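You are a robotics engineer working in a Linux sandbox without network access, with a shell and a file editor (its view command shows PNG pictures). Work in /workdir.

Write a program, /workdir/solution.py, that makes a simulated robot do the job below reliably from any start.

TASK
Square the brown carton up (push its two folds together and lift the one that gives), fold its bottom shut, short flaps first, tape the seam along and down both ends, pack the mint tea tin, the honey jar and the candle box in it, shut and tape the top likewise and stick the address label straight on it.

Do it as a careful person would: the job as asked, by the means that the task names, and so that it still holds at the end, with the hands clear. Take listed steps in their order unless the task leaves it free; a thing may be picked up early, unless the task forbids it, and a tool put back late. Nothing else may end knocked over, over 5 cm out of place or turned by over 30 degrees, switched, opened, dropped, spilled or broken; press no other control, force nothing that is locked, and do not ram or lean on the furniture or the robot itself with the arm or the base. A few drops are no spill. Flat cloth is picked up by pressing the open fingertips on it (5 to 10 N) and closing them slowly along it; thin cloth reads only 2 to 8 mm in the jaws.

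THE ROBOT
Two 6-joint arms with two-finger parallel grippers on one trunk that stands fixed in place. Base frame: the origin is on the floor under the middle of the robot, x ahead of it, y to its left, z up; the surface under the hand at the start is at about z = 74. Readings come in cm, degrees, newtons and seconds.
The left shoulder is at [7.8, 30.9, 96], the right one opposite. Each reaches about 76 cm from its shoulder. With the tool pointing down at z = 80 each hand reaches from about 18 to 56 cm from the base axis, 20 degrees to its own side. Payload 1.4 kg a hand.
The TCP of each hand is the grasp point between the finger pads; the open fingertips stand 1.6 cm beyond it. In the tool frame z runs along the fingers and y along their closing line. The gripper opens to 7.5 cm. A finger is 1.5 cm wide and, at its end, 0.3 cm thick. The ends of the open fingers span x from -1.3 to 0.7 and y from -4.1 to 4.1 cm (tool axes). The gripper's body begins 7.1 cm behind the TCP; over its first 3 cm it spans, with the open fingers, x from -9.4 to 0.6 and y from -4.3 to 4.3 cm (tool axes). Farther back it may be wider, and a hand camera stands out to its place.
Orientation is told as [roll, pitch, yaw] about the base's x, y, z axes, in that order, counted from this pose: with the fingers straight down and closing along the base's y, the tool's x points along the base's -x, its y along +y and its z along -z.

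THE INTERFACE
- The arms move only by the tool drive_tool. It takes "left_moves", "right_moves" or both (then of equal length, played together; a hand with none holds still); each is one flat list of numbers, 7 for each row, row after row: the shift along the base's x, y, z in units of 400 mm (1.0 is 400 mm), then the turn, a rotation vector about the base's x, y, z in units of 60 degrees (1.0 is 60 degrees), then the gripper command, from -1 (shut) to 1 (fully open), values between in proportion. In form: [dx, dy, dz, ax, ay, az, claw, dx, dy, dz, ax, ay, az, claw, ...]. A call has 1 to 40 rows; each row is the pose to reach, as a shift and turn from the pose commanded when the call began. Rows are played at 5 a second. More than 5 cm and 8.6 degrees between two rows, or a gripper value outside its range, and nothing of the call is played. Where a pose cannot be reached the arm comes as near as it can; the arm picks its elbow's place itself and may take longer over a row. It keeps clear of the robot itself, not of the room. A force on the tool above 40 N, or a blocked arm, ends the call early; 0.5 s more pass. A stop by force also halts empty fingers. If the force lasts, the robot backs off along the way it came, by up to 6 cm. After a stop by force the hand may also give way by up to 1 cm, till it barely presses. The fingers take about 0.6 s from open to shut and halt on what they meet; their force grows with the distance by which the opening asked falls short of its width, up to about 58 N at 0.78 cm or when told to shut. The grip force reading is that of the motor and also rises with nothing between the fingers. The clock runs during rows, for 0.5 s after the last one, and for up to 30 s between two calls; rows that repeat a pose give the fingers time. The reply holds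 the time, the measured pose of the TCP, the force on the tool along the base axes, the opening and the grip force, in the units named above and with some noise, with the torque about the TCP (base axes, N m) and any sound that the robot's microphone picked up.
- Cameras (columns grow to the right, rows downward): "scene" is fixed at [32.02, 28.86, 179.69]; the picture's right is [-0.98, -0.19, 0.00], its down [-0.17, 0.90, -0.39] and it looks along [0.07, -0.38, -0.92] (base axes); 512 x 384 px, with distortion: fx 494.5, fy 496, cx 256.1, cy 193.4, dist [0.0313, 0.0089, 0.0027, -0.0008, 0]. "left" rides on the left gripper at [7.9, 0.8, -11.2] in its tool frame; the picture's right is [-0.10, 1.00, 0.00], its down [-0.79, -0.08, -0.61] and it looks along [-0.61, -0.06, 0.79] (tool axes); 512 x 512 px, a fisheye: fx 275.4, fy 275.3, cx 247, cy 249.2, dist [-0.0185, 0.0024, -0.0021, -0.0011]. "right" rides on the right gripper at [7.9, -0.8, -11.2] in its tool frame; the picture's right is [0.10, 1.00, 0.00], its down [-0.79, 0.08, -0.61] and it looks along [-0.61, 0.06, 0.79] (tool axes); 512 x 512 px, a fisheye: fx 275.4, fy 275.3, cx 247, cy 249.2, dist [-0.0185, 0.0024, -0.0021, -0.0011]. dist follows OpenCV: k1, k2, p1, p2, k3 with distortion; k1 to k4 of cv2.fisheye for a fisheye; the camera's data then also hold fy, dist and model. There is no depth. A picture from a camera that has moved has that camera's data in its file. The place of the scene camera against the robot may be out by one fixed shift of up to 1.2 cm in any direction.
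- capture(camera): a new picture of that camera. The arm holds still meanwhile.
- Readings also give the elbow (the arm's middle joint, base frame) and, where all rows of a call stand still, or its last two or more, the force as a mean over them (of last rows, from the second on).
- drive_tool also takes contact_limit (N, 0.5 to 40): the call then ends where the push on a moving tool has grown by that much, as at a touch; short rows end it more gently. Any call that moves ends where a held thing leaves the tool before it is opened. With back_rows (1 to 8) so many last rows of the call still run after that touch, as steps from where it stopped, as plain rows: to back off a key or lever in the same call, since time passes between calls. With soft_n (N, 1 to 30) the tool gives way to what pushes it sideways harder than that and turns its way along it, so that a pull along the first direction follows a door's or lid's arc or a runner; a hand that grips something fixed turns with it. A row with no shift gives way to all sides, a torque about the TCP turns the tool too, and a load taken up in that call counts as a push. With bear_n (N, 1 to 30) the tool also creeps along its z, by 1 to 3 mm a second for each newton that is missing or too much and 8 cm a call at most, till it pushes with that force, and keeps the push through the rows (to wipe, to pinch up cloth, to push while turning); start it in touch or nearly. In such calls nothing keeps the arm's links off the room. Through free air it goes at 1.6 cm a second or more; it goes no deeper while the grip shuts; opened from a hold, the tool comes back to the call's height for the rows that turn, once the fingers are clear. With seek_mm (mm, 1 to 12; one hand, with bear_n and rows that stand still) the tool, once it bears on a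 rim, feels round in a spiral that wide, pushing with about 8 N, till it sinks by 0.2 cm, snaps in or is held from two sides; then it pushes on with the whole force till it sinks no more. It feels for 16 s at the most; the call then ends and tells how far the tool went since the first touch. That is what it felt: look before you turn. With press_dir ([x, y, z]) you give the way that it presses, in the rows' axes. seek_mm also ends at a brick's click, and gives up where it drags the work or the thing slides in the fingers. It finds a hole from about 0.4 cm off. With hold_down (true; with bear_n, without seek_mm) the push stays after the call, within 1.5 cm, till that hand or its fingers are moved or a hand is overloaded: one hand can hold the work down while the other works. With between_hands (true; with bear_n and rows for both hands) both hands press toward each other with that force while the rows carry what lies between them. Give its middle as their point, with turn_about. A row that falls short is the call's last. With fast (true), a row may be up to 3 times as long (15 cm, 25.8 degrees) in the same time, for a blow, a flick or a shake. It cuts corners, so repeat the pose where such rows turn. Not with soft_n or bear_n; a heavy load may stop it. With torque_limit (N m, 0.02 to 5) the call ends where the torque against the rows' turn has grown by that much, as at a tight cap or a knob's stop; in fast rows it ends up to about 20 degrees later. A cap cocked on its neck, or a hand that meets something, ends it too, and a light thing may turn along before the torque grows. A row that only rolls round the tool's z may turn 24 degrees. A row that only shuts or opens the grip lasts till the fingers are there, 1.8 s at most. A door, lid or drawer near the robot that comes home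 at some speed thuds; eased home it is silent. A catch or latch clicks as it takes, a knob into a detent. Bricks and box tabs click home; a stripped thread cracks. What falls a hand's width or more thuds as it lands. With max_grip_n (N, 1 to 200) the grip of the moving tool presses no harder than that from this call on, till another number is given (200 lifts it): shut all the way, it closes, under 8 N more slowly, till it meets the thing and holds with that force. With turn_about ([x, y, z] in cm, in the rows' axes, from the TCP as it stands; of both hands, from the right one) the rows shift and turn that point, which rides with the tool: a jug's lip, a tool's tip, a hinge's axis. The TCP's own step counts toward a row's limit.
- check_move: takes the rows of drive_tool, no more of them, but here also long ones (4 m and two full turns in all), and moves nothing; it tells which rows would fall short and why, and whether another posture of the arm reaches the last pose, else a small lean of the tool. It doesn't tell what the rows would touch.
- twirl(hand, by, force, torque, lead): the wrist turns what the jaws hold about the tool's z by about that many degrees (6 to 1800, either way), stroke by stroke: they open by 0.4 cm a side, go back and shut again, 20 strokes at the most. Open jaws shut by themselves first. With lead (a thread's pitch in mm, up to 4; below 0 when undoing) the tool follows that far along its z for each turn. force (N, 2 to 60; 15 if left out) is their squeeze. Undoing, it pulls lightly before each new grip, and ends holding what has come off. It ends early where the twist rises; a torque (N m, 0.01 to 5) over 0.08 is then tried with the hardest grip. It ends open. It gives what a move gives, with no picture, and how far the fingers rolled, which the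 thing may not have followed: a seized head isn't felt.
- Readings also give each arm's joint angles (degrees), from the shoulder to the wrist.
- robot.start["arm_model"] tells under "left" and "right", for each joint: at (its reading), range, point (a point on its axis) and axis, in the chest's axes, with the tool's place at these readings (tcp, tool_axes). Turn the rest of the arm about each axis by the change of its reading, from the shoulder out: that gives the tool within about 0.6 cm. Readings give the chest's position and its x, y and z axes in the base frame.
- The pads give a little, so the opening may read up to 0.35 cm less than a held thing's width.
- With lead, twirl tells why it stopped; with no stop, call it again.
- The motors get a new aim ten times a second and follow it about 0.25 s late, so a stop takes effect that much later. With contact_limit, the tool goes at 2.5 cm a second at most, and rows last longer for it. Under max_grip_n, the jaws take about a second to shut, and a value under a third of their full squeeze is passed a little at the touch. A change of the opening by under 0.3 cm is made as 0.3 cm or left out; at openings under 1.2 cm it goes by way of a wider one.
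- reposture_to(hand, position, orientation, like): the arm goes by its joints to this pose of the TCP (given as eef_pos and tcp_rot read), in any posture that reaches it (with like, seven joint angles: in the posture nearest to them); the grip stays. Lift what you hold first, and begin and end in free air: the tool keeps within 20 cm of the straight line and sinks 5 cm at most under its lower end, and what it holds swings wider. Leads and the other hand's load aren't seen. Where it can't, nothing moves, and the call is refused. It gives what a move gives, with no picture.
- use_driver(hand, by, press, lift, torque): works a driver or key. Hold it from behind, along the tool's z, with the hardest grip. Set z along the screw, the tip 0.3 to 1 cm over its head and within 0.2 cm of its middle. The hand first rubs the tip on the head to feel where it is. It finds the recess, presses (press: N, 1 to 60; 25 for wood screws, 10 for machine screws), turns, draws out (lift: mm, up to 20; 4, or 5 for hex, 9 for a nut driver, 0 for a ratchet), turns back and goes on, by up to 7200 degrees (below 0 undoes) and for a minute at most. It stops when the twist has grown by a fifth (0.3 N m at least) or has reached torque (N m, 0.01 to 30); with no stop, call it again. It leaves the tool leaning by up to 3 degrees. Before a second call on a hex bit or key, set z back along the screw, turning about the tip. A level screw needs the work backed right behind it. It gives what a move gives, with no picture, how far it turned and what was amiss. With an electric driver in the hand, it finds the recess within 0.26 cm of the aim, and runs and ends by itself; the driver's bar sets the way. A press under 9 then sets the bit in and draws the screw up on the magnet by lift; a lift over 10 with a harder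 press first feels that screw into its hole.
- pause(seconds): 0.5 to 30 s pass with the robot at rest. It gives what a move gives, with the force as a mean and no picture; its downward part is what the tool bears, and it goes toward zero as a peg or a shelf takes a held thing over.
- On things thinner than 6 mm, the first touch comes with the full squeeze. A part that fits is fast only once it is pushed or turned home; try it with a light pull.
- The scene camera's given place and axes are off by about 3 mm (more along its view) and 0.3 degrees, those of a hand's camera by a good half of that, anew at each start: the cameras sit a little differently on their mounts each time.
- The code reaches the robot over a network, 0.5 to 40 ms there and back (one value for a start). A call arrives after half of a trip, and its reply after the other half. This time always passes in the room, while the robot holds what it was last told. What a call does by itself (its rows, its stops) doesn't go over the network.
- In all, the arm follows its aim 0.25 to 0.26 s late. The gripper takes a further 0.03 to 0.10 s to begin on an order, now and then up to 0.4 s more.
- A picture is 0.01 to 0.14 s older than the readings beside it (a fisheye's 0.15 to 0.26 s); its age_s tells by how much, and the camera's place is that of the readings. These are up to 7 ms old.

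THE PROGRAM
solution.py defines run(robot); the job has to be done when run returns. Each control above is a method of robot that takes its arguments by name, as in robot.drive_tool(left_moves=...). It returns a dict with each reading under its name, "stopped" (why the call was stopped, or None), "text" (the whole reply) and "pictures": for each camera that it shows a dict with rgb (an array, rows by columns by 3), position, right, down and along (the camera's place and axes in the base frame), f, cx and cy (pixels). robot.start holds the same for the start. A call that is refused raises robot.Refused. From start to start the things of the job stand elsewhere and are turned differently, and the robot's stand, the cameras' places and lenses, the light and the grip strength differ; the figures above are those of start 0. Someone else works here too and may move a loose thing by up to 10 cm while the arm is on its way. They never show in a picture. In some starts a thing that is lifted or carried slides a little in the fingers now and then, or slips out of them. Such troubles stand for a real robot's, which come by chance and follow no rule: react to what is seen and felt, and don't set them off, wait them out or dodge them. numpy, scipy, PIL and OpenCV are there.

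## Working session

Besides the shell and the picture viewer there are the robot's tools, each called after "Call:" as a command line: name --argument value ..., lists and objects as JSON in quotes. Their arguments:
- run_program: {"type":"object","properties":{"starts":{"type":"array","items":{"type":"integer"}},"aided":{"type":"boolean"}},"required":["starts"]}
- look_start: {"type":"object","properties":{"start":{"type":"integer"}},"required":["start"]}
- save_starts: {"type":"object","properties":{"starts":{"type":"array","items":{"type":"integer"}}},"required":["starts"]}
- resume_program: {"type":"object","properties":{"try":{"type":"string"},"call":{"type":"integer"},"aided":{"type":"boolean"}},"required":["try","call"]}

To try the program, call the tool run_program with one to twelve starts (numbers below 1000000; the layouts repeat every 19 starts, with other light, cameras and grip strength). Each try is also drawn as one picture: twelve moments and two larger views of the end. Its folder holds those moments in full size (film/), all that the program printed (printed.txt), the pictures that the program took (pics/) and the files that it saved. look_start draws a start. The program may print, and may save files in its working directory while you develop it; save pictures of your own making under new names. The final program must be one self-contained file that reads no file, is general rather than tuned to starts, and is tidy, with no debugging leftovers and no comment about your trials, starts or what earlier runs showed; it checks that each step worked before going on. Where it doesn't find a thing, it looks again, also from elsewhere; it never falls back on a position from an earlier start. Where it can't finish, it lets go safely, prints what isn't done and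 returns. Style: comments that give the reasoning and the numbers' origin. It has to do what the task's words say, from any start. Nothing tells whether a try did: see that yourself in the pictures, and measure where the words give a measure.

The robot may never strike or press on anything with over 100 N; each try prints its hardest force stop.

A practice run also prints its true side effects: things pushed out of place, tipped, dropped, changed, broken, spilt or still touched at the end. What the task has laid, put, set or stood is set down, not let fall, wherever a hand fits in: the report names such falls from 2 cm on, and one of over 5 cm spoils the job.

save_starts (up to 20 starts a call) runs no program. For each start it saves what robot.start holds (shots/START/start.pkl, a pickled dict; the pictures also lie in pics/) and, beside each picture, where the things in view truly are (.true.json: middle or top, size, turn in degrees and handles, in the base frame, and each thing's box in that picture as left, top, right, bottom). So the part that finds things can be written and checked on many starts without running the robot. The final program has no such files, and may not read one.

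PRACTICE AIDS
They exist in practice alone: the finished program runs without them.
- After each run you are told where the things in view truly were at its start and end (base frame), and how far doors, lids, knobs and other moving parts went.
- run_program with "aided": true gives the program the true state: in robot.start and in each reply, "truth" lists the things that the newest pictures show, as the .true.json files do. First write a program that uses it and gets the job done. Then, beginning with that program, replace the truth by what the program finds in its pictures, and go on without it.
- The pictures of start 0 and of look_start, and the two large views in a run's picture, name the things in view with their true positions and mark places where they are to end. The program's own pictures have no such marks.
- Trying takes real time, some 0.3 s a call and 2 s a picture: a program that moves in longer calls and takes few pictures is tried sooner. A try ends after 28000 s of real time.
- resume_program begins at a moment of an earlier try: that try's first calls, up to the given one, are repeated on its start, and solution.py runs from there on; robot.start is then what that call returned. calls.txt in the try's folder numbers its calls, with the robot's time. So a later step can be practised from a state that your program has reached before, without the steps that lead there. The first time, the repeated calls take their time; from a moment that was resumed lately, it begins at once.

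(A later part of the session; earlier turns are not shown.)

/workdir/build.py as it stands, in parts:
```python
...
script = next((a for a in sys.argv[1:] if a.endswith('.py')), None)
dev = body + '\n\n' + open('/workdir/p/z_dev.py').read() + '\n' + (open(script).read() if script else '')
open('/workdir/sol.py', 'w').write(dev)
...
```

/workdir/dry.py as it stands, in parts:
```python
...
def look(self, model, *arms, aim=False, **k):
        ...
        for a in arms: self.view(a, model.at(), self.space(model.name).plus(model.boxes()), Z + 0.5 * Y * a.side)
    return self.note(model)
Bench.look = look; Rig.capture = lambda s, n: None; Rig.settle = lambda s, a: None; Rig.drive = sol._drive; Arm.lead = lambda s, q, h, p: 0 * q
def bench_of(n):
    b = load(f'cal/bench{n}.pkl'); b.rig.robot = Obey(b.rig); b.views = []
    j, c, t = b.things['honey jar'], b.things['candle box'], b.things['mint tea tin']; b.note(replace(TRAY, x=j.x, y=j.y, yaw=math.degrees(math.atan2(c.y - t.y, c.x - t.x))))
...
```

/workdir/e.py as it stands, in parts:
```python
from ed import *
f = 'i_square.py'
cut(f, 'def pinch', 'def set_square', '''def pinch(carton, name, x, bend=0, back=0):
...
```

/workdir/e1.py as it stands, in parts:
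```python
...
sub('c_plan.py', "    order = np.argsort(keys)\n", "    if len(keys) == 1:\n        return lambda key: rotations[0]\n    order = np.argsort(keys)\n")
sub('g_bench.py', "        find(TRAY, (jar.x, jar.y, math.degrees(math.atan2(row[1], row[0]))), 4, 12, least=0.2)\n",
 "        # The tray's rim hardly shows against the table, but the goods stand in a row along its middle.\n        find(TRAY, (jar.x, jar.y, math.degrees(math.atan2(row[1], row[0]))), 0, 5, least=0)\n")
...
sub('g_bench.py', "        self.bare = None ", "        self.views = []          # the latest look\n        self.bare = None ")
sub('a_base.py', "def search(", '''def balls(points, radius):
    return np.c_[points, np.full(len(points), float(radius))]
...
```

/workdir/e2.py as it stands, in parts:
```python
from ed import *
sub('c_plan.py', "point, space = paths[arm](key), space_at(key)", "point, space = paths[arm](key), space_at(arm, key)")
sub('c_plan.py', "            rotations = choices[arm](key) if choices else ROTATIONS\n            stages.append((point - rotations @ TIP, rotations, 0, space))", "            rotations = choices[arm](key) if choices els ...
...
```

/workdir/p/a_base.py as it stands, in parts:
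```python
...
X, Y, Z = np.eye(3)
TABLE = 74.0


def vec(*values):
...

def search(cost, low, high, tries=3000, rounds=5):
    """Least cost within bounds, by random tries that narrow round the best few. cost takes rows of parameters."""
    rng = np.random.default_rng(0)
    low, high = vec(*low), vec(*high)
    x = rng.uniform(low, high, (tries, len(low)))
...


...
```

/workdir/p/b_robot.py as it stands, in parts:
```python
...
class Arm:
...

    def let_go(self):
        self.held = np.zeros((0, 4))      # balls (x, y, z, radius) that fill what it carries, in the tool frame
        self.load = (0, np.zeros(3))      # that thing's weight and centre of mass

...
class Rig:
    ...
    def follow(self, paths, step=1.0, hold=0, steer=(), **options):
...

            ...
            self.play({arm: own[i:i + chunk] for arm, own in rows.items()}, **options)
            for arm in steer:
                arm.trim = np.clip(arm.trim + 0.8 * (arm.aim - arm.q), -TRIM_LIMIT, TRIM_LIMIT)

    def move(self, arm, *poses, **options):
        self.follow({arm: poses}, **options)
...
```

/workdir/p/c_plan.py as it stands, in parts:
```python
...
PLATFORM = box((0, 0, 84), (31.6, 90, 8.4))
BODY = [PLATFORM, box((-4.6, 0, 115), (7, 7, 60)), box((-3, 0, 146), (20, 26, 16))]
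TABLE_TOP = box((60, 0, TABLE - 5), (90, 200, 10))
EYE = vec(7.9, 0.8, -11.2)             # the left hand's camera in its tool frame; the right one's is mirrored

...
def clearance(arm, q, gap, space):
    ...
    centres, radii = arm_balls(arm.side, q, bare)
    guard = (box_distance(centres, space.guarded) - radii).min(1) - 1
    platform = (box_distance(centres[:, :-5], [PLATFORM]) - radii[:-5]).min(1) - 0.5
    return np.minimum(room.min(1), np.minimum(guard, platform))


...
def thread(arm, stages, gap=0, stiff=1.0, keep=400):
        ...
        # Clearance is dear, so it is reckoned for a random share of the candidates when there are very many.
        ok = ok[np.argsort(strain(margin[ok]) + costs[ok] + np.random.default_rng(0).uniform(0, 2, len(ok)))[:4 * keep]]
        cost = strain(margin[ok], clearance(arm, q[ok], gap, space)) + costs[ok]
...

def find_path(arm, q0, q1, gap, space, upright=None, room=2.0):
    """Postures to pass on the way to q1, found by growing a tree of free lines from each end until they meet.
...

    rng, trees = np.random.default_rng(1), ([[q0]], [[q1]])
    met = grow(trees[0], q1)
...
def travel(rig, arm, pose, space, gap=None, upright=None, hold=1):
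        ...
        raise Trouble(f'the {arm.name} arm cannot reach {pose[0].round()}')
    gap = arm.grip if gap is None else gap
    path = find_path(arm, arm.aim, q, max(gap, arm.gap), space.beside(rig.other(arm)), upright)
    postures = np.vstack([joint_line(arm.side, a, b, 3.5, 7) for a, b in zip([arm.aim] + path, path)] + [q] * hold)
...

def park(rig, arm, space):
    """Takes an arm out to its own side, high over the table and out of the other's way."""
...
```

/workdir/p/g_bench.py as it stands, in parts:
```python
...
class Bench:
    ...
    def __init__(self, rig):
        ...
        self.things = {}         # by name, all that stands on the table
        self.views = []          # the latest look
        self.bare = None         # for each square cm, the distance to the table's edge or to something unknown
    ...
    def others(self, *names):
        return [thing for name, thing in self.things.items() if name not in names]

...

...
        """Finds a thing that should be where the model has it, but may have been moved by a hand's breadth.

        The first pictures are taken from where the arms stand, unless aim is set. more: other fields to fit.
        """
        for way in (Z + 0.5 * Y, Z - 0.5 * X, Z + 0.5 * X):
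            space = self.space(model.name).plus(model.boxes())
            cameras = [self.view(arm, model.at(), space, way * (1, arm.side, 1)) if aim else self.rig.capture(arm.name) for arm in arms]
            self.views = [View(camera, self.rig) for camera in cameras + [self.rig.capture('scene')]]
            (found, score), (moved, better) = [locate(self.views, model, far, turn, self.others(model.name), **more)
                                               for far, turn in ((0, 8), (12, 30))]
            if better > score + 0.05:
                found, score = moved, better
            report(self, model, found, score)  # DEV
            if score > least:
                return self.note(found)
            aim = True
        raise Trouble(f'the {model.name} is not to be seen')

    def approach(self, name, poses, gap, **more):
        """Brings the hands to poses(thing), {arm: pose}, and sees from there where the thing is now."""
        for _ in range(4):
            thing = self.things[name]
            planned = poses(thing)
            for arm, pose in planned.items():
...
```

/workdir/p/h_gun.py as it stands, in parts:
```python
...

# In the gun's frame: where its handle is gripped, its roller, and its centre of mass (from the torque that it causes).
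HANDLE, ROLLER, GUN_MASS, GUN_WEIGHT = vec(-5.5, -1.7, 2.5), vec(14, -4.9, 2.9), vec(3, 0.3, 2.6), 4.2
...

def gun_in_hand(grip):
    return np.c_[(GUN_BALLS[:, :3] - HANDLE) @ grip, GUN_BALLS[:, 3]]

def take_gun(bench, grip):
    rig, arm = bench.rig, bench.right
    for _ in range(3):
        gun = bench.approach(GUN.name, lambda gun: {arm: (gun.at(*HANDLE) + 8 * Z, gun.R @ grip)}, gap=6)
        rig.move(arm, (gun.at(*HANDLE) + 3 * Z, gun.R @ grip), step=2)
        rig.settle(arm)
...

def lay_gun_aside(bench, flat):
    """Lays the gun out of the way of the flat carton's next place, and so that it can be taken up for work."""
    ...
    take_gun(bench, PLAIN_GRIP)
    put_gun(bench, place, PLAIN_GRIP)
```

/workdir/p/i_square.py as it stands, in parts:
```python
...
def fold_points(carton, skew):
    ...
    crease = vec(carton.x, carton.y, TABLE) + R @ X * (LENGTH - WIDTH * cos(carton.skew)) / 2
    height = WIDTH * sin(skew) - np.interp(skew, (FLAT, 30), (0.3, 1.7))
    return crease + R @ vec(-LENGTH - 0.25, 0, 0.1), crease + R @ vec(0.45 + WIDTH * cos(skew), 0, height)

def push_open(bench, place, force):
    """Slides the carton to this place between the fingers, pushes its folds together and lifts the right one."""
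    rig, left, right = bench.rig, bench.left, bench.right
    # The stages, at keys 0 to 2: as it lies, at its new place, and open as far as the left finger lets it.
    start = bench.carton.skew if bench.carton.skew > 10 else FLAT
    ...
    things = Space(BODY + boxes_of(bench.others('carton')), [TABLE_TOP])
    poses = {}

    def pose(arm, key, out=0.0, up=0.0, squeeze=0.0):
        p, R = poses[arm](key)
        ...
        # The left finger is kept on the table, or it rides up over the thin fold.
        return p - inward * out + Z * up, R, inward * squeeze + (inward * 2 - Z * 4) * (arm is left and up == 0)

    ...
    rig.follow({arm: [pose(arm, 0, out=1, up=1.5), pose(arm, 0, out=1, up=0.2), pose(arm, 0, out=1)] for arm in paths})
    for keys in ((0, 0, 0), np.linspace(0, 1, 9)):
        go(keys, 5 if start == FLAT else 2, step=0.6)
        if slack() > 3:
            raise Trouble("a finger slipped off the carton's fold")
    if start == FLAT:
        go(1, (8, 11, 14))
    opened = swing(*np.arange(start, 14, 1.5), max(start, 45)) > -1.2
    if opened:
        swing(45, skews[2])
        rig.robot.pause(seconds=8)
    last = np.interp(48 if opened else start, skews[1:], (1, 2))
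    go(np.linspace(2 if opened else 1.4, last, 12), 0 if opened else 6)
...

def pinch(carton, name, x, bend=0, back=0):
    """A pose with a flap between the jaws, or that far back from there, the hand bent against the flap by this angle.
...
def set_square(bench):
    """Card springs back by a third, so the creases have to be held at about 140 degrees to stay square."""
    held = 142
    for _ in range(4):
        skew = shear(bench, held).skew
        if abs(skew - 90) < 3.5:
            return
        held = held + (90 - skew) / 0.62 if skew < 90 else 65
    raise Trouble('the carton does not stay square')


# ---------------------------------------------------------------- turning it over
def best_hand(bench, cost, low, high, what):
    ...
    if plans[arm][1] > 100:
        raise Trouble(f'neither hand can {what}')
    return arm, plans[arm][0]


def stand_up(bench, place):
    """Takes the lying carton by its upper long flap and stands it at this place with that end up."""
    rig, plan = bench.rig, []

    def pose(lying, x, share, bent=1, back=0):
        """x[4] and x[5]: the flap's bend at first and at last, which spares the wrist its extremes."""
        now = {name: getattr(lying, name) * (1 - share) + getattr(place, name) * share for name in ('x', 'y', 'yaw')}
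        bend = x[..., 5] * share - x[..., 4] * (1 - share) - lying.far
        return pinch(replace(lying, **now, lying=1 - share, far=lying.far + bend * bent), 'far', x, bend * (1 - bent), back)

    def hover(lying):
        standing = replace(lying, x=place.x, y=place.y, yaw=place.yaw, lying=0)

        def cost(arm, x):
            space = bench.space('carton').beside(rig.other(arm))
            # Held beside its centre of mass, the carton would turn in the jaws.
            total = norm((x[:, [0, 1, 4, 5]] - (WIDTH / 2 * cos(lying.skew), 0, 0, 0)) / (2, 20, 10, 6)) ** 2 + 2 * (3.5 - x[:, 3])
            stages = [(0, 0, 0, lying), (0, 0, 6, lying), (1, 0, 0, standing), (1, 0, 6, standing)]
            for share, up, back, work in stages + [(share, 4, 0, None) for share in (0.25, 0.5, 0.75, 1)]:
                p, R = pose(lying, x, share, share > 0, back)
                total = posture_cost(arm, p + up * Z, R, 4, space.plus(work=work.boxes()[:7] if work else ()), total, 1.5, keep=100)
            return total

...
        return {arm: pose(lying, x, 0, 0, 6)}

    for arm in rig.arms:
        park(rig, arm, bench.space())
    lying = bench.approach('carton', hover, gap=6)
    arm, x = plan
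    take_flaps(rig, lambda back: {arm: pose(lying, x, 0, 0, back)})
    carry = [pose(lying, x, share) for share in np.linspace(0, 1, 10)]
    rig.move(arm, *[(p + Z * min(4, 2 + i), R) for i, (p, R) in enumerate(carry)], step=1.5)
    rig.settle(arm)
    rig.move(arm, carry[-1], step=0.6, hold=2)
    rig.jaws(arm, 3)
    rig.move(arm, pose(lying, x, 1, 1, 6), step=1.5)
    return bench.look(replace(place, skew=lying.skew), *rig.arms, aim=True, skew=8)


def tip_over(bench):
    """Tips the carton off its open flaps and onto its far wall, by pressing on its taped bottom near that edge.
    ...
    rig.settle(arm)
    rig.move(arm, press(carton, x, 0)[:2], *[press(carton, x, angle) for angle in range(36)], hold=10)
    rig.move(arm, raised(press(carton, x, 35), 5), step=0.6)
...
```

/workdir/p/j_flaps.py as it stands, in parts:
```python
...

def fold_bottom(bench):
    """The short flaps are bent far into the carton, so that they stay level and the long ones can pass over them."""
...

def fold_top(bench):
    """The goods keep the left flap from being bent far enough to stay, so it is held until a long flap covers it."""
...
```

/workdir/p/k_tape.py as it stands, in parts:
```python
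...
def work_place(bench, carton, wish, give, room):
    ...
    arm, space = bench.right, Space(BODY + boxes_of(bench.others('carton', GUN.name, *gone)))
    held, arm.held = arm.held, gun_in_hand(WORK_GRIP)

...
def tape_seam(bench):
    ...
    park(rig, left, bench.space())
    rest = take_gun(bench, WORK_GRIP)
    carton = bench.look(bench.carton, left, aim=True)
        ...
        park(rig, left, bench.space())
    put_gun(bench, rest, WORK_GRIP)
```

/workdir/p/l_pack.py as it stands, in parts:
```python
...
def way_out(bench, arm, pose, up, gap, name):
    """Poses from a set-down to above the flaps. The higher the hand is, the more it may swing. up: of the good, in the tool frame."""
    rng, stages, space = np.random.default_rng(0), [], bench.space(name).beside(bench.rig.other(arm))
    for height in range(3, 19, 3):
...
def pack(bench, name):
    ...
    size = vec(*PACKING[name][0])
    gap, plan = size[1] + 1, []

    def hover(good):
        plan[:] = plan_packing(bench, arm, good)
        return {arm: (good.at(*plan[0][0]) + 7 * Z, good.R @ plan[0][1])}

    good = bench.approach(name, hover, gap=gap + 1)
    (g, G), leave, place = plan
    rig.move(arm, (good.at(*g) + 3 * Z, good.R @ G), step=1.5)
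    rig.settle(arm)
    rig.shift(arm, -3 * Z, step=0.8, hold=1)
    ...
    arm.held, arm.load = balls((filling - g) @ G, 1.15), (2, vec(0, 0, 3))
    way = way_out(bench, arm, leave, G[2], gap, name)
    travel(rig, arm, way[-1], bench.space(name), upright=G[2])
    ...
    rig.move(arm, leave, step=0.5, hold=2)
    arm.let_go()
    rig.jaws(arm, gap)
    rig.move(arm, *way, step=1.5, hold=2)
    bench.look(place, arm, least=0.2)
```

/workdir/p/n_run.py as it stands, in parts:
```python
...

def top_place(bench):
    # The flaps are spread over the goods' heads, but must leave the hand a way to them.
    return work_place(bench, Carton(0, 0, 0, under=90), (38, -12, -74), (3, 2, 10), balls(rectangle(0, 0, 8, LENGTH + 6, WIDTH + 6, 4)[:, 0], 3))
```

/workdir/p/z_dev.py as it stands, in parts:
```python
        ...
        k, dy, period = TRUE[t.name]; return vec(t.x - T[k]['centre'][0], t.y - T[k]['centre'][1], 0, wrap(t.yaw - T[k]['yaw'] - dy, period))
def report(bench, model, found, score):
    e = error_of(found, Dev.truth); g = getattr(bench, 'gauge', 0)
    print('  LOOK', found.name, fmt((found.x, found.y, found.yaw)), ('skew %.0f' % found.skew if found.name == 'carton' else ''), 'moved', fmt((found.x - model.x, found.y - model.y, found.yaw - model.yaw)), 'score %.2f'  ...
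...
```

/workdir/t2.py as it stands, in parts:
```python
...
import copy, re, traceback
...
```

```bash
cd /workdir && python3 - <<'E'
from ed import *
# one generator for all searches, so that a second attempt tries other postures
sub('a_base.py', "TABLE = 74.0\n", "TABLE = 74.0\nRANDOM = np.random.default_rng(0)      # shared by all searches, so that a second attempt finds other postures\n")
sub('a_base.py', "    rng = np.random.default_rng(0)\n    low, high", "    low, high")
sub('a_base.py', "rng.", "RANDOM.", 0)
sub('c_plan.py', "np.random.default_rng(0).uniform(0, 2", "RANDOM.uniform(0, 2")
sub('c_plan.py', "    rng, trees = np.random.default_rng(1), ([[q0]], [[q1]])", "    trees = [[q0]], [[q1]]")
sub('c_plan.py', "rng.", "RANDOM.", 0)
sub('l_pack.py', "    rng, stages, space = np.random.default_rng(0), [], ", "    stages, space = [], ")
sub('l_pack.py', "rng.", "RANDOM.", 0)
sub('c_plan.py', '''BODY = [PLATFORM, box((-4.6, 0, 115), (7, 7, 60)), box((-3, 0, 146), (20, 26, 16))]
''', '''BODY = [PLATFORM, box((-4.6, 0, 115), (7, 7, 60)), box((-3, 0, 146), (20, 26, 16))]
ARM_BASES = [box((6, y, 93.5), (10, 10, 11)) for y in (-30, 30)]
''')
sub('c_plan.py', '''    guard = (box_distance(centres, space.guarded) - radii).min(1) - 1
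    platform = (box_distance(centres[:, :-5], [PLATFORM]) - radii[:-5]).min(1) - 0.5
''', '''    # check_move shows that the guard steps in at up to 1.5 cm from the other arm and 0.7 cm from the body.
    guard = (box_distance(centres, space.guarded) - radii).min(1) - 1.5
    platform = (box_distance(centres[:, :-5], [PLATFORM, *ARM_BASES]) - radii[:-5]).min(1) - 0.7
''')
cut('c_plan.py', "    gap = arm.grip if gap is None else gap\n    path = find_path", "def park", '''    arm.grip, arm.trim = arm.grip if gap is None else gap, np.zeros(6)
    for room in (2, 3.5, 5):
        path = find_path(arm, arm.aim, q, max(arm.grip, arm.gap), space.beside(rig.other(arm)), upright, room)
        postures = np.vstack([joint_line(arm.side, a, b, 3.5, 7) for a, b in zip([arm.aim] + path, path)] + [q] * hold)
        try:
            return rig.play({arm: [(posture, NO_FORCE) for posture in postures]})
        except Stopped as stop:
            if 'would meet' not in str(stop) or room == 5:
                raise


def back_off(rig, arm, space):
    """Frees a hand that may be touching something, by the short straight move that gains the most room."""
    p, R = arm.pose
    space, ways = space.beside(rig.other(arm)), unit(RANDOM.normal(0, 0.6, (80, 3)) - R[:, 2] + Z / 2)
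    if clearance(arm, arm.q, arm.grip, space) < 3:
        postures = [arm.solve(p + ways * far, np.tile(R, (80, 1, 1))) for far in (2, 4, 6)]
        gain = sum(clearance(arm, q, arm.grip, space) - 99 * (margin < 0) for q, margin in postures) - 3 * ways @ R[:, 2]
        rig.move(arm, (p, R), (p + ways[gain.argmax()] * 6, R))


''')
sub('c_plan.py', "def find_path(arm, q0, q1, gap, space, upright=None, room=2.0):", "def find_path(arm, q0, q1, gap, space, upright, room):")
sub('b_robot.py', '''    def let_go(self):
''', '''    def let_go(self):
        self.cargo = None                 # what it carries, as it last stood, and the tool's pose in that thing's frame
''')
sub('b_robot.py', '''            for arm in steer:
                arm.trim''', '''            for arm in steer:
                if norm(arm.lag) > 3:
                    raise Trouble(f'the {arm.name} hand is held up')
                arm.trim''')

# bench: doubts
sub('g_bench.py', '''        self.views = []  ''', '''        self.doubts = []         # how else the carton may stand, while a step is under way
        self.views = []  ''')
sub('g_bench.py', "        return [thing for name, thing in self.things.items() if name not in names]", "        return [thing for thing in self.things.values() if thing.name not in names]")
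cut('g_bench.py', "    def look(self", "    def approach", '''    def look(self, model, *arms, aim=False, least=0.25, **more):
        """Finds a thing that should be where the model has it, but may have been moved by a hand's breadth.

        The first pictures are taken from where the arms stand, unless aim is set. more: other fields to fit.
        """
        doubts, others = [guess for guess in self.doubts if guess.name == model.name], self.others(model.name)
        for way, turn in ((Z + 0.5 * Y, 30), (Z - 0.5 * X, 60), (Z + 0.5 * X, 90)):
            space = self.space(model.name).plus(boxes_of([model, *doubts]))
            cameras = [self.view(arm, model.at(), space, way * (1, arm.side, 1)) if aim else self.rig.capture(arm.name) for arm in arms]
            self.views = [View(camera, self.rig) for camera in cameras + [self.rig.capture('scene')]]
            found, score = locate(self.views, model, 0, 8, others, **more)
            fits = [locate(self.views, model, 12, turn, others, **more)]
            fits += [locate(self.views, guess, 12, turn, others, skew=min(guess.skew / 4, 12)) for guess in doubts]
            moved, better = max(fits, key=lambda fit: fit[1])
            if better > score + 0.05:
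                found, score = moved, better
            report(self, model, found, score, fits)  # DEV
            if score > least:
                self.doubts = [] if doubts else self.doubts
                return self.note(found)
            aim = True
        raise Trouble(f'the {model.name} is not to be seen')

''')
sub('z_dev.py', "def report(bench, model, found, score):", "def report(bench, model, found, score, fits):")
sub('z_dev.py', "'score %.2f' % score,", "'score %.2f' % score, *['(%.2f)' % f[1] for f in fits[1:]],")

cut('h_gun.py', "# ----", "# In the gun's frame", '''# ---------------------------------------------------------------- carrying things

def pick_up(bench, arm, name, grip, gaps, squeeze, filling, load):
    """Lifts a thing. grip(thing): the tool's pose in its frame. gaps: of the open jaws and with the thing between them.

    filling: balls that fill it. load: its weight and its centre of mass. Both are in its frame.
    """
    rig, plan = bench.rig, []

    def hover(thing):
        plan[:] = g, G = grip(thing)
        return {arm: (thing.at(*g) + 7.5 * Z, thing.R @ G)}

    thing = bench.approach(name, hover, gap=gaps[0])
    g, G = plan
    rig.move(arm, (thing.at(*g) + 3 * Z, thing.R @ G), step=1.5)
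    rig.settle(arm)
    rig.shift(arm, -3 * Z, step=0.8, hold=1)
    rig.jaws(arm, 0, max_grip_n=squeeze)
    if abs(arm.gap - gaps[1]) > 0.4:
        raise Trouble(f'the fingers missed the {name}')
    arm.cargo = bench.things.pop(name), g, G
    arm.held, arm.load = np.c_[(filling[:, :3] - g) @ G, filling[:, 3]], (load[0], (load[1] - g) @ G)
    rig.shift(arm, 6 * Z, step=1.5)


def set_down(bench, arm, place=None):
    """Sets what the hand carries on the table: at this place, or where it came from."""
    rig, (thing, g, G) = bench.rig, arm.cargo
    place = place or thing
    travel(rig, arm, (place.at(*g) + 4 * Z, place.R @ G), bench.space())
    rig.settle(arm)
    rig.shift(arm, -4 * Z, step=0.8, hold=1)
    arm.let_go()
    bench.note(place)
    rig.jaws(arm, max(6, arm.gap + 1.5))
    rig.shift(arm, 8 * Z, step=2, hold=2)
    return bench.look(place, arm)


def withdraw(bench):
    """Ends whatever the hands were at: they put back what they carry, let go of the carton and go to their sides."""
    rig = bench.rig
    for arm in rig.arms:
        arm.trim = np.zeros(6)
        if arm.cargo and arm.gap < 1:
            # It has slipped out, and will be looked for under the hand.
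            (thing, g, G), (p, R) = arm.cargo, arm.pose
            x, y, _ = p - R @ G.T @ g
            bench.note(replace(thing, x=x, y=y, yaw=thing.yaw + rotvec(R @ G.T @ thing.R.T)[2]))
            arm.let_go()
        elif not arm.cargo and arm.grip == 0 and arm.gap > 0.15:
            rig.jaws(arm, max(3.5, arm.gap + 1.5))
    for arm in rig.arms:
        back_off(rig, arm, bench.space())
    for arm in sorted(rig.arms, key=lambda arm: bool(arm.cargo)):
        if arm.cargo:
            set_down(bench, arm)
        park(rig, arm, bench.space().plus(boxes_of(bench.doubts)))


# ---------------------------------------------------------------- the tape gun

''')
cut('h_gun.py', "def gun_in_hand", "def lay_gun_aside", '''def take_gun(bench, grip):
    pick_up(bench, bench.right, GUN.name, lambda _: (HANDLE, grip), (6, HANDLE_WIDTH), 200, GUN_BALLS, (GUN_WEIGHT, GUN_MASS))


''')
sub('h_gun.py', "    put_gun(bench, place, PLAIN_GRIP)", "    set_down(bench, arm, place)")
sub('k_tape.py', "held, arm.held = arm.held, gun_in_hand(WORK_GRIP)", "held, arm.held = arm.held, np.c_[(GUN_BALLS[:, :3] - HANDLE) @ WORK_GRIP, GUN_BALLS[:, 3]]")
sub('k_tape.py', "    rest = take_gun(bench, WORK_GRIP)", "    take_gun(bench, WORK_GRIP)")
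sub('k_tape.py', "    put_gun(bench, rest, WORK_GRIP)", "    set_down(bench, right)")
cut('l_pack.py', "    gap, plan = size[1] + 1, []", "    way = way_out(bench, arm, leave", '''    gap, plan = size[1] + 1, []

    def grip(good):
        plan[:] = plan_packing(bench, arm, good)
        return plan[0]

    filling = grid([-1, 1], [-1, 1], [0, 0.5, 1]) * (size - 2) * (0.5, 0.5, 1) + (1 + TRAY_FLOOR) * Z
    pick_up(bench, arm, name, grip, (gap + 1, size[1] - 0.05), 20, balls(filling, 1.15), (2, filling.mean(0)))
    (_, G), leave, place = plan
''')
sub('l_pack.py', "    arm.let_go()\n", "    arm.let_go()\n    bench.note(place)\n")
E
grep -n "th=\|LOOK" runs/089_start5/out.txt | sed -n '/square/,$p' | head -0; python3 - <<'E'
import re
L=open('/workdir/runs/089_start5/out.txt').read().splitlines(); st=''; mx={}
for l in L:
    if l.startswith('MARK'): print(l.split()[1], mx); mx={}
    for a,x,y,z in re.findall(r'([lr]) [-\d. ]+ e (\S+) (\S+) (\S+) F',l): mx[a]=max(mx.get(a,0),round((float(x)**2+float(y)**2+float(z)**2)**.5,1))
E
python3 mont.py 2>&1 | head -3; ls runs/089_start5/pics | tail -22 | tr '\n' ' '
```

```text
survey {'l': 0.5, 'r': 0.4}
aside {'r': 1.2}
open {'r': 1.3, 'l': 0.8}
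up {'l': 0.5, 'r': 1.4}
square {'l': 1.1, 'r': 0.7}
bottom {'l': 2.5, 'r': 1.1}
tape {'l': 1.5, 'r': 1.0}
over {'l': 0.4, 'r': 1.3}
upright {'l': 0.5, 'r': 1.2}
Traceback (most recent call last):
  File "/workdir/mont.py", line 4, in <module>
    out,cols,sc=sys.argv[1],int(sys.argv[2]),float(sys.argv[3]); fs=sys.argv[4:]
286_scene.json 286_scene.png 290_right.json 290_right.png 291_scene.json 291_scene.png 298_left.json 298_left.png 300_right.json 300_right.png 301_scene.json 301_scene.png 305_right.json 305_right.png 306_scene.json 306_scene.png 317_left.json 317_left.png 319_right.json 319_right.png 320_scene.json 320_scene.png 
```

```bash
cd /workdir && ls runs/089_start5/pics/*.png | tail -16 | tr '\n' ' '; cd runs/089_start5/pics; python3 /workdir/mont.py /workdir/v/a.png 3 1 285_right.png 286_scene.png 298_left.png 300_right.png 317_left.png 319_right.png
```

```text
runs/089_start5/pics/243_right.png runs/089_start5/pics/244_scene.png runs/089_start5/pics/251_left.png runs/089_start5/pics/252_scene.png runs/089_start5/pics/285_right.png runs/089_start5/pics/286_scene.png runs/089_start5/pics/290_right.png runs/089_start5/pics/291_scene.png runs/089_start5/pics/298_left.png runs/089_start5/pics/300_right.png runs/089_start5/pics/301_scene.png runs/089_start5/pics/305_right.png runs/089_start5/pics/306_scene.png runs/089_start5/pics/317_left.png runs/089_start5/pics/319_right.png runs/089_start5/pics/320_scene.png 
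```

View /workdir/v/a.png

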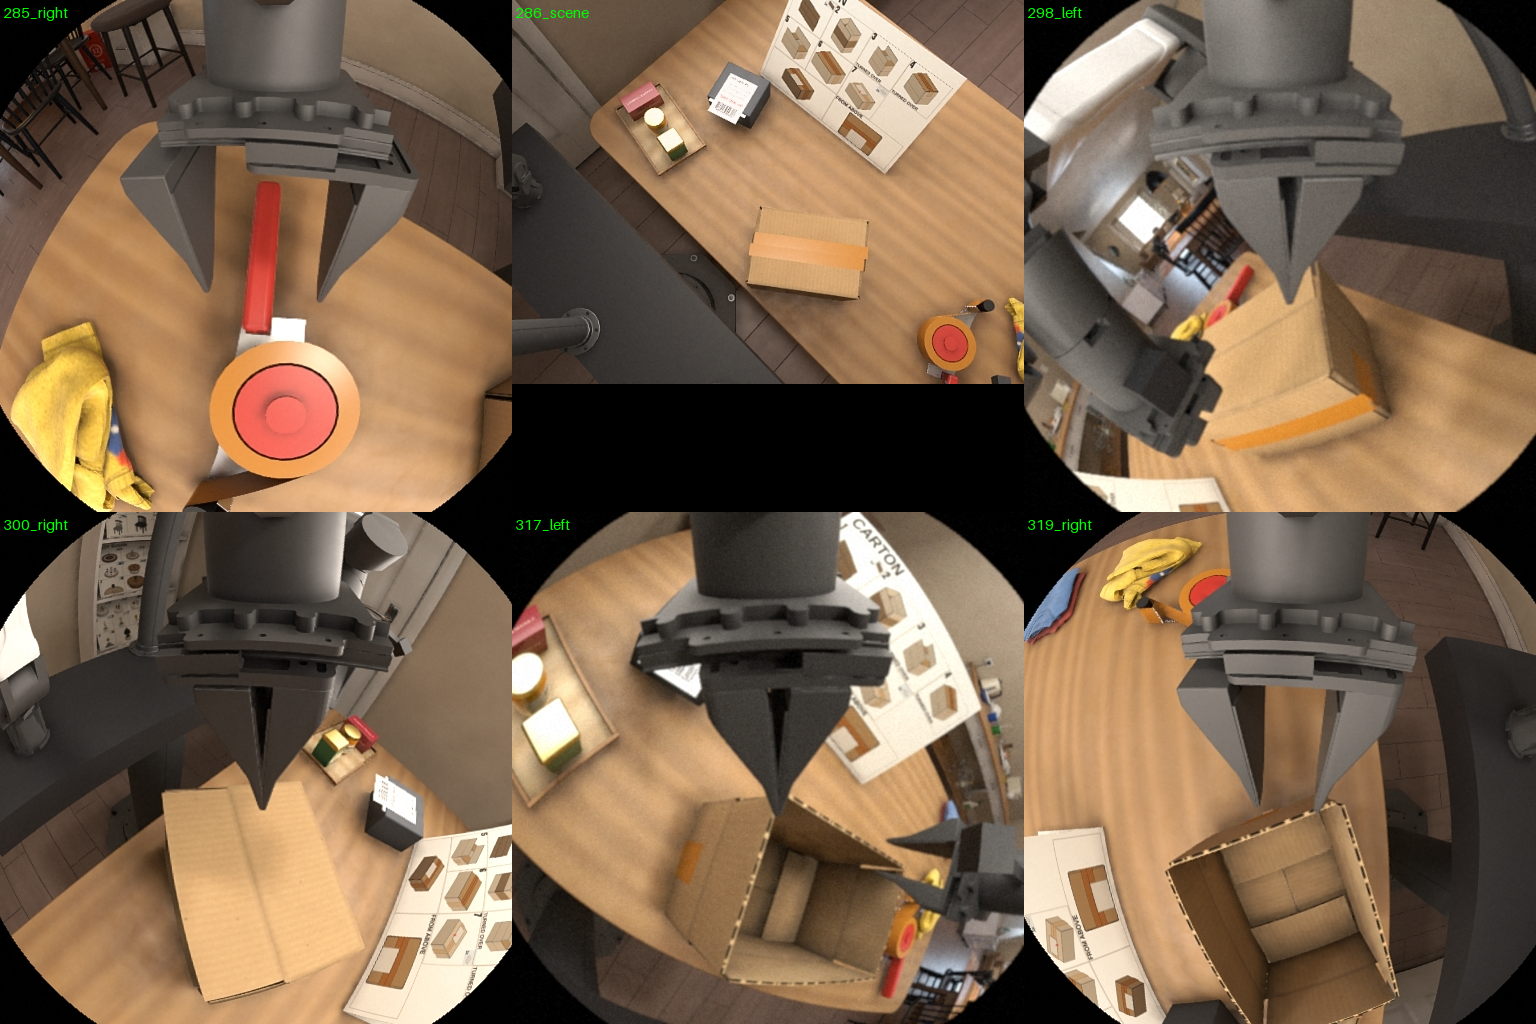

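```bash
cd /workdir && python3 - <<'E'
from ed import *
# --- opening
sub('i_square.py', "def push_open(bench, place, force):\n    \"\"\"Slides the carton to this place between the fingers, pushes its folds together and lifts the right one.\"\"\"\n    rig, left, right = bench.rig, bench.left, bench.right\n",
'''def open_carton(bench):
    """Slides the carton into the open between the fingers, pushes its folds together and lifts the right one."""
    if bench.carton.skew > 33:
        return
    rig, left, right = bench.rig, bench.left, bench.right
    place, force = flat_place(bench), min(25 + 2 * bench.failures, 29)
''')
sub('i_square.py', "np.interp(skew, (FLAT, 30), (0.3, 1.7))", "np.interp(skew, (FLAT, 30), (0.4, 1.7))")
sub('i_square.py', "    poses = {}\n\n    def pose(arm, key", "    poses, level = {}, {left: 0, right: 0}\n\n    def pose(arm, key")
sub('i_square.py', "        return p - inward * out + Z * up, R,", "        return p - inward * out + Z * (up + level[arm]), R,")
sub('i_square.py', '''    for keys in ((0, 0, 0), np.linspace(0, 1, 9)):
''', '''    if start == FLAT:
        # The fold is only 0.8 cm thick, so the right finger feels for the table. After a failure it stays lower.
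        rig.move(right, (*pose(right, 0, out=1, up=-0.5)[:2], -3 * Z), hold=3)
        level[right] = np.clip(right.lag[2], -0.7, 0.7) - 0.3 * (bench.failures % 2)
        print('  level %.1f' % right.lag[2])  # DEV
    for keys in ((0, 0, 0), np.linspace(0, 1, 9)):
''')
cut('i_square.py', "    if start == FLAT:\n        go(1, (8, 11, 14))", "def pinch", '''    x, y, _ = paths[left](1) + rz(place.yaw) @ X * (0.25 + (LENGTH + WIDTH * cos(50)) / 2)
    bench.note(place)
    bench.doubts = [replace(place, x=x, y=y, skew=50)]
    if start == FLAT:
        go(1, (8, 11, 14))
    # Where the carton has only tilted up, flat as it was, the fingers stay too far apart.
    if swing(*np.arange(start, 14, 1.5), max(start, 45)) < -1.2:
        go(np.linspace(1.4, 1, 12), 6)
        rig.follow({arm: [pose(arm, 1, out=2, up=1)] for arm in paths})
        raise Trouble('the carton does not open')
    swing(45, skews[2])
    rig.robot.pause(seconds=8)
    last = np.interp(44, skews[1:], (1, 2))
    go(np.linspace(2, last, 12), 0)
    rig.follow({left: [pose(left, last, out=1.5, up=1.5)], right: [pose(right, last, out=2.5)]})
    if bench.settle_doubt(skew=14).skew < 33:
        raise Trouble('the carton does not stay open')


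''')
sub('g_bench.py', "    def approach(self", '''    def settle_doubt(self, **more):
        """Looks whether the carton has come to stand as was hoped, or is still as it was."""
        hoped, self.doubts = self.doubts[0], [self.carton]
        self.note(hoped)
        return self.look(hoped, *self.rig.arms, aim=True, **more)

    def approach(self''')
sub('g_bench.py', "        self.views = []  ", "        self.failures = 0        # of the step that is under way\n        self.views = []  ")

# --- squaring
cut('i_square.py', "    held = 142\n", "\n\n# ------", '''    held = 142
    for _ in range(4):
        if abs(bench.carton.skew - 90) < 4:
            return
        before = bench.carton.skew
        skew = shear(bench, held if before < 90 else 65).skew
        held = min(held + (90 - skew) / 0.62, 155)
    raise Trouble('the carton does not stay square')
''')

# --- standing up
cut('i_square.py', "def stand_up", "def tip_over", '''def stand_up(bench, place):
    """Takes the carton by its far long flap, the upper one as it lies, and stands it at this place with that end up."""
    rig, plan, now = bench.rig, [], bench.carton
    if not now.lying and norm((now.x - place.x, now.y - place.y)) < 3.5 and abs(now.yaw - place.yaw) < 7:
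        return

    def state(carton, share):
        fields = {name: getattr(carton, name) * (1 - share) + getattr(place, name) * share for name in ('x', 'y', 'yaw', 'lying')}
        return replace(carton, **fields)

    def pose(carton, x, share, bent=1, back=0):
        """x[4] and x[5]: the flap's bend as the carton lies and as it stands, which spares the wrist its extremes."""
        carton = state(carton, share)
        bend = x[..., 5] * (1 - carton.lying) - x[..., 4] * carton.lying - carton.far
        return pinch(replace(carton, far=carton.far + bend * bent), 'far', x, bend * (1 - bent), back)

    def hover(carton):
        def cost(arm, x):
            space = bench.space('carton').beside(rig.other(arm))
            # Held beside its centre of mass, the carton would turn in the jaws.
            total = norm((x[:, [0, 1, 4, 5]] - (WIDTH / 2 * cos(carton.skew), 0, 0, 0)) / (2, 20, 10, 6)) ** 2 + 2 * (3.5 - x[:, 3])
            for share, up, back in (0, 0, 0), (0, 0, 6), (1, 0, 0), (1, 0, 6), (0.25, 4, 0), (0.5, 4, 0), (0.75, 4, 0), (1, 4, 0):
                p, R = pose(carton, x, share, share > 0, back)
                total = posture_cost(arm, p + up * Z, R, 4, space.plus(work=() if up else state(carton, share).boxes()[:7]), total, 1.5, 100)
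            return total

        plan[:] = arm, x = best_hand(bench, cost, (-6, -40, -1, 2, 8, 0), (7, 40, 1, 3.5, 46, 15), 'stand the carton up')
        return {arm: pose(carton, x, 0, 0, 6)}

    for arm in rig.arms:
        park(rig, arm, bench.space())
    carton = bench.approach('carton', hover, gap=6)
    arm, x = plan
    take_flaps(rig, lambda back: {arm: pose(carton, x, 0, 0, back)})
    bench.doubts = [state(carton, 1)]
    carry = [pose(carton, x, share) for share in np.linspace(0, 1, 10)]
    rig.move(arm, *[(p + Z * min(4, 2 + i), R) for i, (p, R) in enumerate(carry)], step=1.5)
    rig.settle(arm)
    rig.move(arm, carry[-1], step=0.6, hold=2)
    rig.jaws(arm, 3)
    rig.move(arm, pose(carton, x, 1, 1, 6), step=1.5)
    if bench.settle_doubt(skew=8).lying:
        raise Trouble('the carton does not stand')


''')
sub('i_square.py', "> 100:\n        raise Trouble(f'neither", "> 150:\n        raise Trouble(f'neither")
sub('i_square.py', '''    rig, plan = bench.rig, []

    def press(carton''', '''    rig, plan = bench.rig, []
    if bench.carton.under:
        return

    def press(carton''')
cut('i_square.py', "    rig.move(arm, press(carton, x, 0)[:2]", None, '''    # Once it lies, the open end counts as the upper one.
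    bench.doubts = [Carton(*carton.at(0, 8, 0)[:2], carton.yaw, under=90, lying=1)]
    rig.move(arm, press(carton, x, 0)[:2], *[press(carton, x, angle) for angle in range(36)], hold=10)
    rig.move(arm, raised(press(carton, x, 35), 5), step=0.6)
    if not bench.settle_doubt(skew=6).lying:
        raise Trouble('the carton does not tip over')
''')

# --- flaps
cut('j_flaps.py', "def fold_bottom", "def fold_top", '''def bend_until(bench, names, angle, push, done):
    """Bends a pair of flaps unless done(angles) says that they stand right, and makes sure of it."""
    for _ in range(3):
        if done(vec(*[getattr(bench.carton, name) for name in names])).all():
            return
        bend_pair(bench, names, angle, push)
        inspect(bench, names, *bench.rig.arms)
    raise Trouble(f'the {" and ".join(names)} flaps do not stay as they are bent')


def fold_bottom(bench):
    """The short flaps are bent far into the carton, so that they stay level and the long ones can pass over them."""
    if min(bench.carton.left, bench.carton.right) < 87:
        bend_until(bench, LONG, -35, 4, lambda angles: angles < -3)
        bend_until(bench, SHORT, 156, 3.5, lambda angles: angles >= 87)
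    bend_until(bench, LONG, 89, 5, lambda angles: angles > 35)


def spread_flaps(bench):
    """Bends the flaps outward, to make room for the hand."""
    bend_until(bench, LONG, -60, 5, lambda angles: angles < -18)
    bend_until(bench, SHORT, -60, 3, lambda angles: angles < -18)


''')

# --- tape check
sub('k_tape.py', "    set_down(bench, right)\n", '''    set_down(bench, right)
    check_tape(bench)


def check_tape(bench):
    """Looks at the carton from both ends. The tape is of a deeper orange than the card beside it."""
    carton, top = bench.carton, HEIGHT / 2 + BOARD
    cameras = [bench.view(arm, carton.at(-8 * arm.side, 0, 3), bench.space(), Z - 1.2 * arm.side * carton.R[:, 0], 30) for arm in bench.rig.arms]
    views = [View(camera, bench.rig) for camera in cameras + [bench.rig.capture('scene')]]
    carton = bench.note(locate(views, carton, 4, 12, bench.others('carton'))[0])
    end = LENGTH / 2 + BOARD / 2
    parts = {'right end': grid([end], np.arange(4, -4, -0.5)), 'seam': grid(np.arange(-10, 11), [top]), 'left end': grid([-end], np.arange(4, -4, -0.5))}
    for name, spots in parts.items():
        points = np.array([[carton.at(u, v, w) for v in (-5, -1, 1, 5)] for u, w in spots])
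        seen = np.array([view.sees(points.reshape(-1, 3), carton.boxes()).reshape(-1, 4).min(1) for view in views])
        deeper = np.array([view.read(view.tint, view.camera.project(points))[..., 2] @ (-0.5, 0.5, 0.5, -0.5) for view in views])
        print('  TAPE', name, ' '.join('%d' % v for v in 100 * (deeper * seen).sum(0) / (seen.sum(0) + 0.01)), seen.mean(1))  # DEV
''')

cut('n_run.py', "def top_place", None, '''def top_place(bench):
    # The flaps are spread over the goods' heads, but must leave the hand a way to them.
    return work_place(bench, Carton(0, 0, 0, under=90), (38, -12, -74), (3, 2, 10), balls(rectangle(0, 0, 8, LENGTH + 6, WIDTH + 6, 4)[:, 0], 3))


def square_up(bench):
    open_carton(bench)
    stand_up(bench, bottom_place(bench))
    set_square(bench)


def shut_bottom(bench):
    if max(bench.carton.near, bench.carton.far) < 70:
        square_up(bench)
        fold_bottom(bench)
    tape_seam(bench)


def turn_over(bench):
    tip_over(bench)
    stand_up(bench, top_place(bench))
    spread_flaps(bench)
    park(bench.rig, bench.right, bench.space())


def shut_top(bench):
    fold_top(bench)


def attempt(bench, step):
    """Runs a step. Each step starts from what it sees, so after a failure it can be run again."""
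    for bench.failures in range(4):
        try:
            if bench.failures:
                withdraw(bench)
            if bench.doubts:
                bench.settle_doubt(skew=8)
            return step(bench)
        except Trouble as trouble:
            print('  !! RETRY', trouble, [f.name for f in traceback.extract_tb(trouble.__traceback__)][1:])  # DEV
            last = trouble
    raise last
''')
open('s1.py', 'w').write('''def st_aside(b): b.gun0 = b.__dict__.get('gun0') or b.things['tape gun']; lay_gun_aside(b, flat_place(b))
def st_back(b): take_gun(b, PLAIN_GRIP); set_down(b, b.right, b.gun0); park(b.rig, b.right, b.space())
def st_label(b): b.look(b.carton, b.left, b.right, aim=True); park(b.rig, b.right, b.space()); stick_label(b); park(b.rig, b.left, b.space())
def st_top(b):
    for g in GOODS: b.things.pop(g.name, None)
    fold_top(b)
def st_bottom(b): square_up(b); fold_bottom(b)
STEPS = dict(aside=st_aside, open=open_carton, square=square_up, bottom=st_bottom, tape=shut_bottom, over=tip_over, spread=turn_over, tin=lambda b: pack(b, TIN.name), jar=lambda b: pack(b, JAR.name),
             candles=lambda b: pack(b, CANDLES.name), top=st_top, tape2=tape_seam, back=st_back, label=st_label)
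def dev_steps(bench, first, last):
    names = list(STEPS)
    for k in names[names.index(first):names.index(last) + 1]: attempt(bench, STEPS[k]); mark(bench, k)
def dev_main(robot):
    bench = dev_survey(robot); mark(bench, 'survey'); dev_steps(bench, 'aside', 'label')
''')
sub('dry.py', "    return self.note(model)\n", "    self.doubts = []; return self.note(model)\n")
sub('dry.py', "b.views = []", "b.views = []; b.doubts = []; b.failures = 0; b.left.cargo = b.right.cargo = None")
sub('t2.py', "        if k in ('aside', 'up', 'upright'): shown.append(([b.things['tape gun'], b.flat] if k == 'aside' else [b.carton], {'aside': (255, 0, 0), 'up': (0, 0, 255), 'upright': (0, 140, 0)}[k]))", "        if k in ('open', 'square', 'spread'): shown.append(([b.things['tape gun'], b.carton], {'open': (255, 0, 0), 'square': (0, 0, 255), 'spread': (0, 140, 0)}[k]))")
sub('t2.py', "sol.shear0 = sol.shear;", "sol.check_tape = lambda b: None;")
sub('t2.py', "elif l.startswith('!!')", "elif l.strip().startswith('!!')")
E
python3 build.py s1.py; (python3 t2.py 0 1 2 3 4 5 6 7 8 9 > a.txt &  python3 t2.py 10 11 12 13 14 15 16 17 18 > b.txt; wait); cut -c1-420 a.txt b.txt
```

```text
0 34s  @40,-30,-89(2) @42,-63,16(2) asid| @41,-30,-89(2) 12/2 open| @36,-21,-58(0) 79 7 2 squa| @36,-20,-58(0) 22/16 bott| @37,-20,-58(0) 1 2 tape| 2 over| @39,-16,-76(9) 5 0/1 spre| 1 tin| 5 jar| 52 cand| 8/4 top| 0 tape| back| 4 2002 1 labe|
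1 34s  @38,-28,-90(1) @40,-64,26(5) asid| @38,-28,-90(1) 36/8 open| @36,-20,-58(0) 50 7 2 squa| @36,-20,-58(0) 8/16 bott| @36,-21,-58(0) 1 3 tape| 1 over| @38,-16,-82(6) 8 1/1 spre| 1 tin| 5 jar| 26 cand| 11/5 top| 0 tape| back| 10 1519 1 labe|
2 34s  @39,-25,-91(2) @44,-60,29(3) asid| @39,-25,-92(2) 14/16 open| @34,-21,-62(1) 24 7 2 squa| @34,-21,-62(1) 5/9 bott| @34,-20,-62(1) 1 5 tape| 1 over| @39,-13,-75(1) 12 0/1 spre| 8 tin| 5 jar| 28 cand| 22/3 top| 0 tape| back| 4 111 1 labe|
3 35s  @40,-25,-95(1) @34,-58,12(4) asid| @40,-25,-95(2) 11/4 open| @36,-21,-58(0) 18 7 1 squa| @36,-20,-58(0) 34/29 bott| @36,-21,-57(0) 1 3 tape| 1 over| @41,-15,-76(8) 5 0/1 spre| 19 tin| 6 jar| 28 cand| 16/3 top| 0 tape| back| 1 114 1 labe|
4 33s  @38,-32,-87(3) @38,-66,31(6) asid| @38,-32,-87(3) 14/4 open| @36,-21,-58(0) 102 8 1 squa| @36,-21,-58(0) 2/6 bott| @36,-21,-58(0) 1 3 tape| 1 over| @39,-16,-82(45) 6 0/1 spre| 2 tin| 12 jar| 81 cand| 28/4 top| 1 tape| back| 0 5 1 labe|
5 33s  @43,-19,-77(0) @46,-58,38(3) asid| @43,-20,-77(0) 10/2 open| @36,-21,-58(0) 35 9 2 squa| @36,-21,-58(0) 5/5 bott| @36,-21,-58(0) 1 3 tape| 2 over| @38,-12,-76(0) 4 0/1 spre| 1 tin| 4 jar| 23 cand| 10/4 top| 0 tape| back| 0 3 1 labe|
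6 35s  @42,-32,-90(3) @37,-65,16(6) asid| @42,-32,-90(3) 12/8 open| @36,-21,-58(0) 94 8 2 squa| @36,-21,-57(0) 13/20 bott| @36,-20,-58(0) 1 3 tape| 2 over| @37,-16,-75(47) 4 0/1 spre| 1 tin| 7 jar| 17 cand| 6/3 top| 0 tape| back| 10 96 1 labe|
7 6s  @37,-32,-84(4) @23,-63,25(12) asid| @36,-32,-86(4) 17/9 open| @35,-24,-58(16) 190   !! RETRY neither hand can stand the carton up ['square_up', 'stand_up', 'approach', 'hover', 'best_hand'] @35,-23,-58(15) 180   !! RETRY neither hand can stand the carton up ['square_up', 'stand_up', 'approach', 'hover', 'best_hand'] @32,-22,-65(14) 158   !! RETRY neither hand can stand the carton up ['square_up', 'stand_up', 'a
8 35s  @38,-29,-90(1) @43,-63,23(12) asid| @38,-29,-90(1) 21/9 open| @35,-21,-60(0) 68 8 2 squa| @35,-21,-60(0) 3/2 bott| @35,-20,-60(0) 1 3 tape| 2 over| @37,-17,-84(8) 8 1/1 spre| 2 tin| 9 jar| 28 cand| 28/4 top| 1 tape| back| 19 598 1 labe|
9 39s  @37,-25,-91(0) @34,-63,10(0) asid| @37,-26,-92(0) 17/11 open| @36,-20,-58(9) 43 7 2 squa| @32,-19,-66(6) 3   !! RETRY the right arm cannot reach [ 25. -20.  98.] ['st_bottom', 'fold_bottom', 'bend_until', 'bend_pair', 'let_flaps_go', 'follow'] @36,-20,-57(9) 2 13/24 bott| 1 3 tape| 1 over| @38,-14,-78(2) 6 1/1 spre| 6 tin| 3 jar| 20 cand| 16/5 top| 0 tape| back| 9 502 1 labe|
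10 35s  @43,-28,-89(0) @33,-63,46(6) asid| @42,-28,-88(0) 11/3 open| @36,-20,-58(0) 43 8 1 squa| @36,-20,-58(0) 6/8 bott| @36,-21,-58(0) 1 3 tape| 1 over| @39,-16,-78(8) 5 0/1 spre| 2 tin| 8 jar| 53 cand| 18/5 top| 0 tape| back| 1 3 1 labe|
11 34s  @39,-19,-90(0) @35,-58,34(0) asid| @39,-20,-90(0) 16/3 open| @34,-25,-60(2) 36 11 1 squa| @36,-25,-60(2)   !! RETRY the right arm cannot reach [ 29. -31.  98.] ['st_bottom', 'fold_bottom', 'bend_until', 'bend_pair', 'let_flaps_go', 'follow'] @35,-25,-60(2) 20/23 bott| 1 3 tape| 0 over| @39,-12,-78(0) 9 0/1 spre| 1 tin| 2 jar| 24 cand| 17/4 top| 0 tape| back| 9 110 1 labe|
12 34s  @39,-19,-90(0) @37,-58,37(0) asid| @39,-20,-89(0) 14/24 open| @36,-21,-58(0) 34 8 2 squa| @36,-21,-58(0) 3/4 bott| @36,-21,-58(0) 1 3 tape| 1 over| @38,-11,-76(0) 5 0/1 spre| 1 tin| 2 jar| 17 cand| 8/3 top| 0 tape| back| 2 12 1 labe|
13 34s  @39,-24,-88(0) @34,-57,9(5) asid| @38,-24,-89(0) 15/6 open| @36,-20,-58(0) 34 7 2 squa| @36,-21,-58(0) 34/28 bott| @36,-21,-57(0) 1 3 tape| 1 over| @39,-12,-75(0) 6 0/1 spre| 1 tin| 2 jar| 20 cand| 5/4 top| 0 tape| back| 1 10 1 labe|
14 34s  @38,-28,-85(0) @31,-67,21(4) asid| @38,-28,-86(0) 14/6 open| @33,-21,-65(6) 38 7 2 squa| @33,-22,-65(5) 23/9 bott| @33,-23,-65(5) 1 4 tape| 1 over| @40,-14,-80(2) 12 0/1 spre| 18 tin| 6 jar| 24 cand| 22/3 top| 0 tape| back| 4 357 1 labe|
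15 34s  @40,-32,-88(2) @39,-68,10(6) asid| @40,-32,-89(2) 12/5 open| @36,-22,-58(0) 59 7 1 squa| @35,-22,-58(0) 25/32 bott| @36,-22,-58(0) 1 3 tape| 1 over| @39,-16,-77(70) 4 0/1 spre| 50 tin| 8 jar| 29 cand| 8/3 top| 0 tape| back| 2 2001 1 labe|
16 35s  @39,-21,-91(0) @32,-63,13(2) asid| @39,-21,-90(0) 12/3 open| @33,-22,-64(3) 20 7 2 squa| @34,-21,-64(3) 30/31 bott| @34,-21,-64(3) 1 4 tape| 1 over| @39,-11,-76(0) 12 0/1 spre| 1 tin| 2 jar| 25 cand| 11/3 top| 0 tape| back| 10 478 1 labe|
17 36s  @44,-24,-80(1) @48,-58,24(0) asid| @44,-24,-81(1) 13/4 open| @40,-20,-58(3) 74 9 1 squa| @40,-21,-57(3) 6/10 bott| @40,-21,-58(3) 1 7 tape| 3 over| @39,-14,-75(2) 3 0/1 spre| 1 tin| 6 jar| 34 cand| 10/3 top| 0 tape| back| 0 3 1 labe|
18 35s  @41,-22,-84(0) @37,-61,16(1) asid| @41,-21,-85(0) 13/8 open| @36,-21,-57(0) 21 8 4 squa| @36,-20,-58(0) 4/4 bott| @36,-20,-57(0) 1 3 tape| 1 over| @41,-12,-78(2) 9 1/1 spre| 1 tin| 2 jar| 23 cand| 22/3 top| 0 tape| back| 2 216 1 labe|
```

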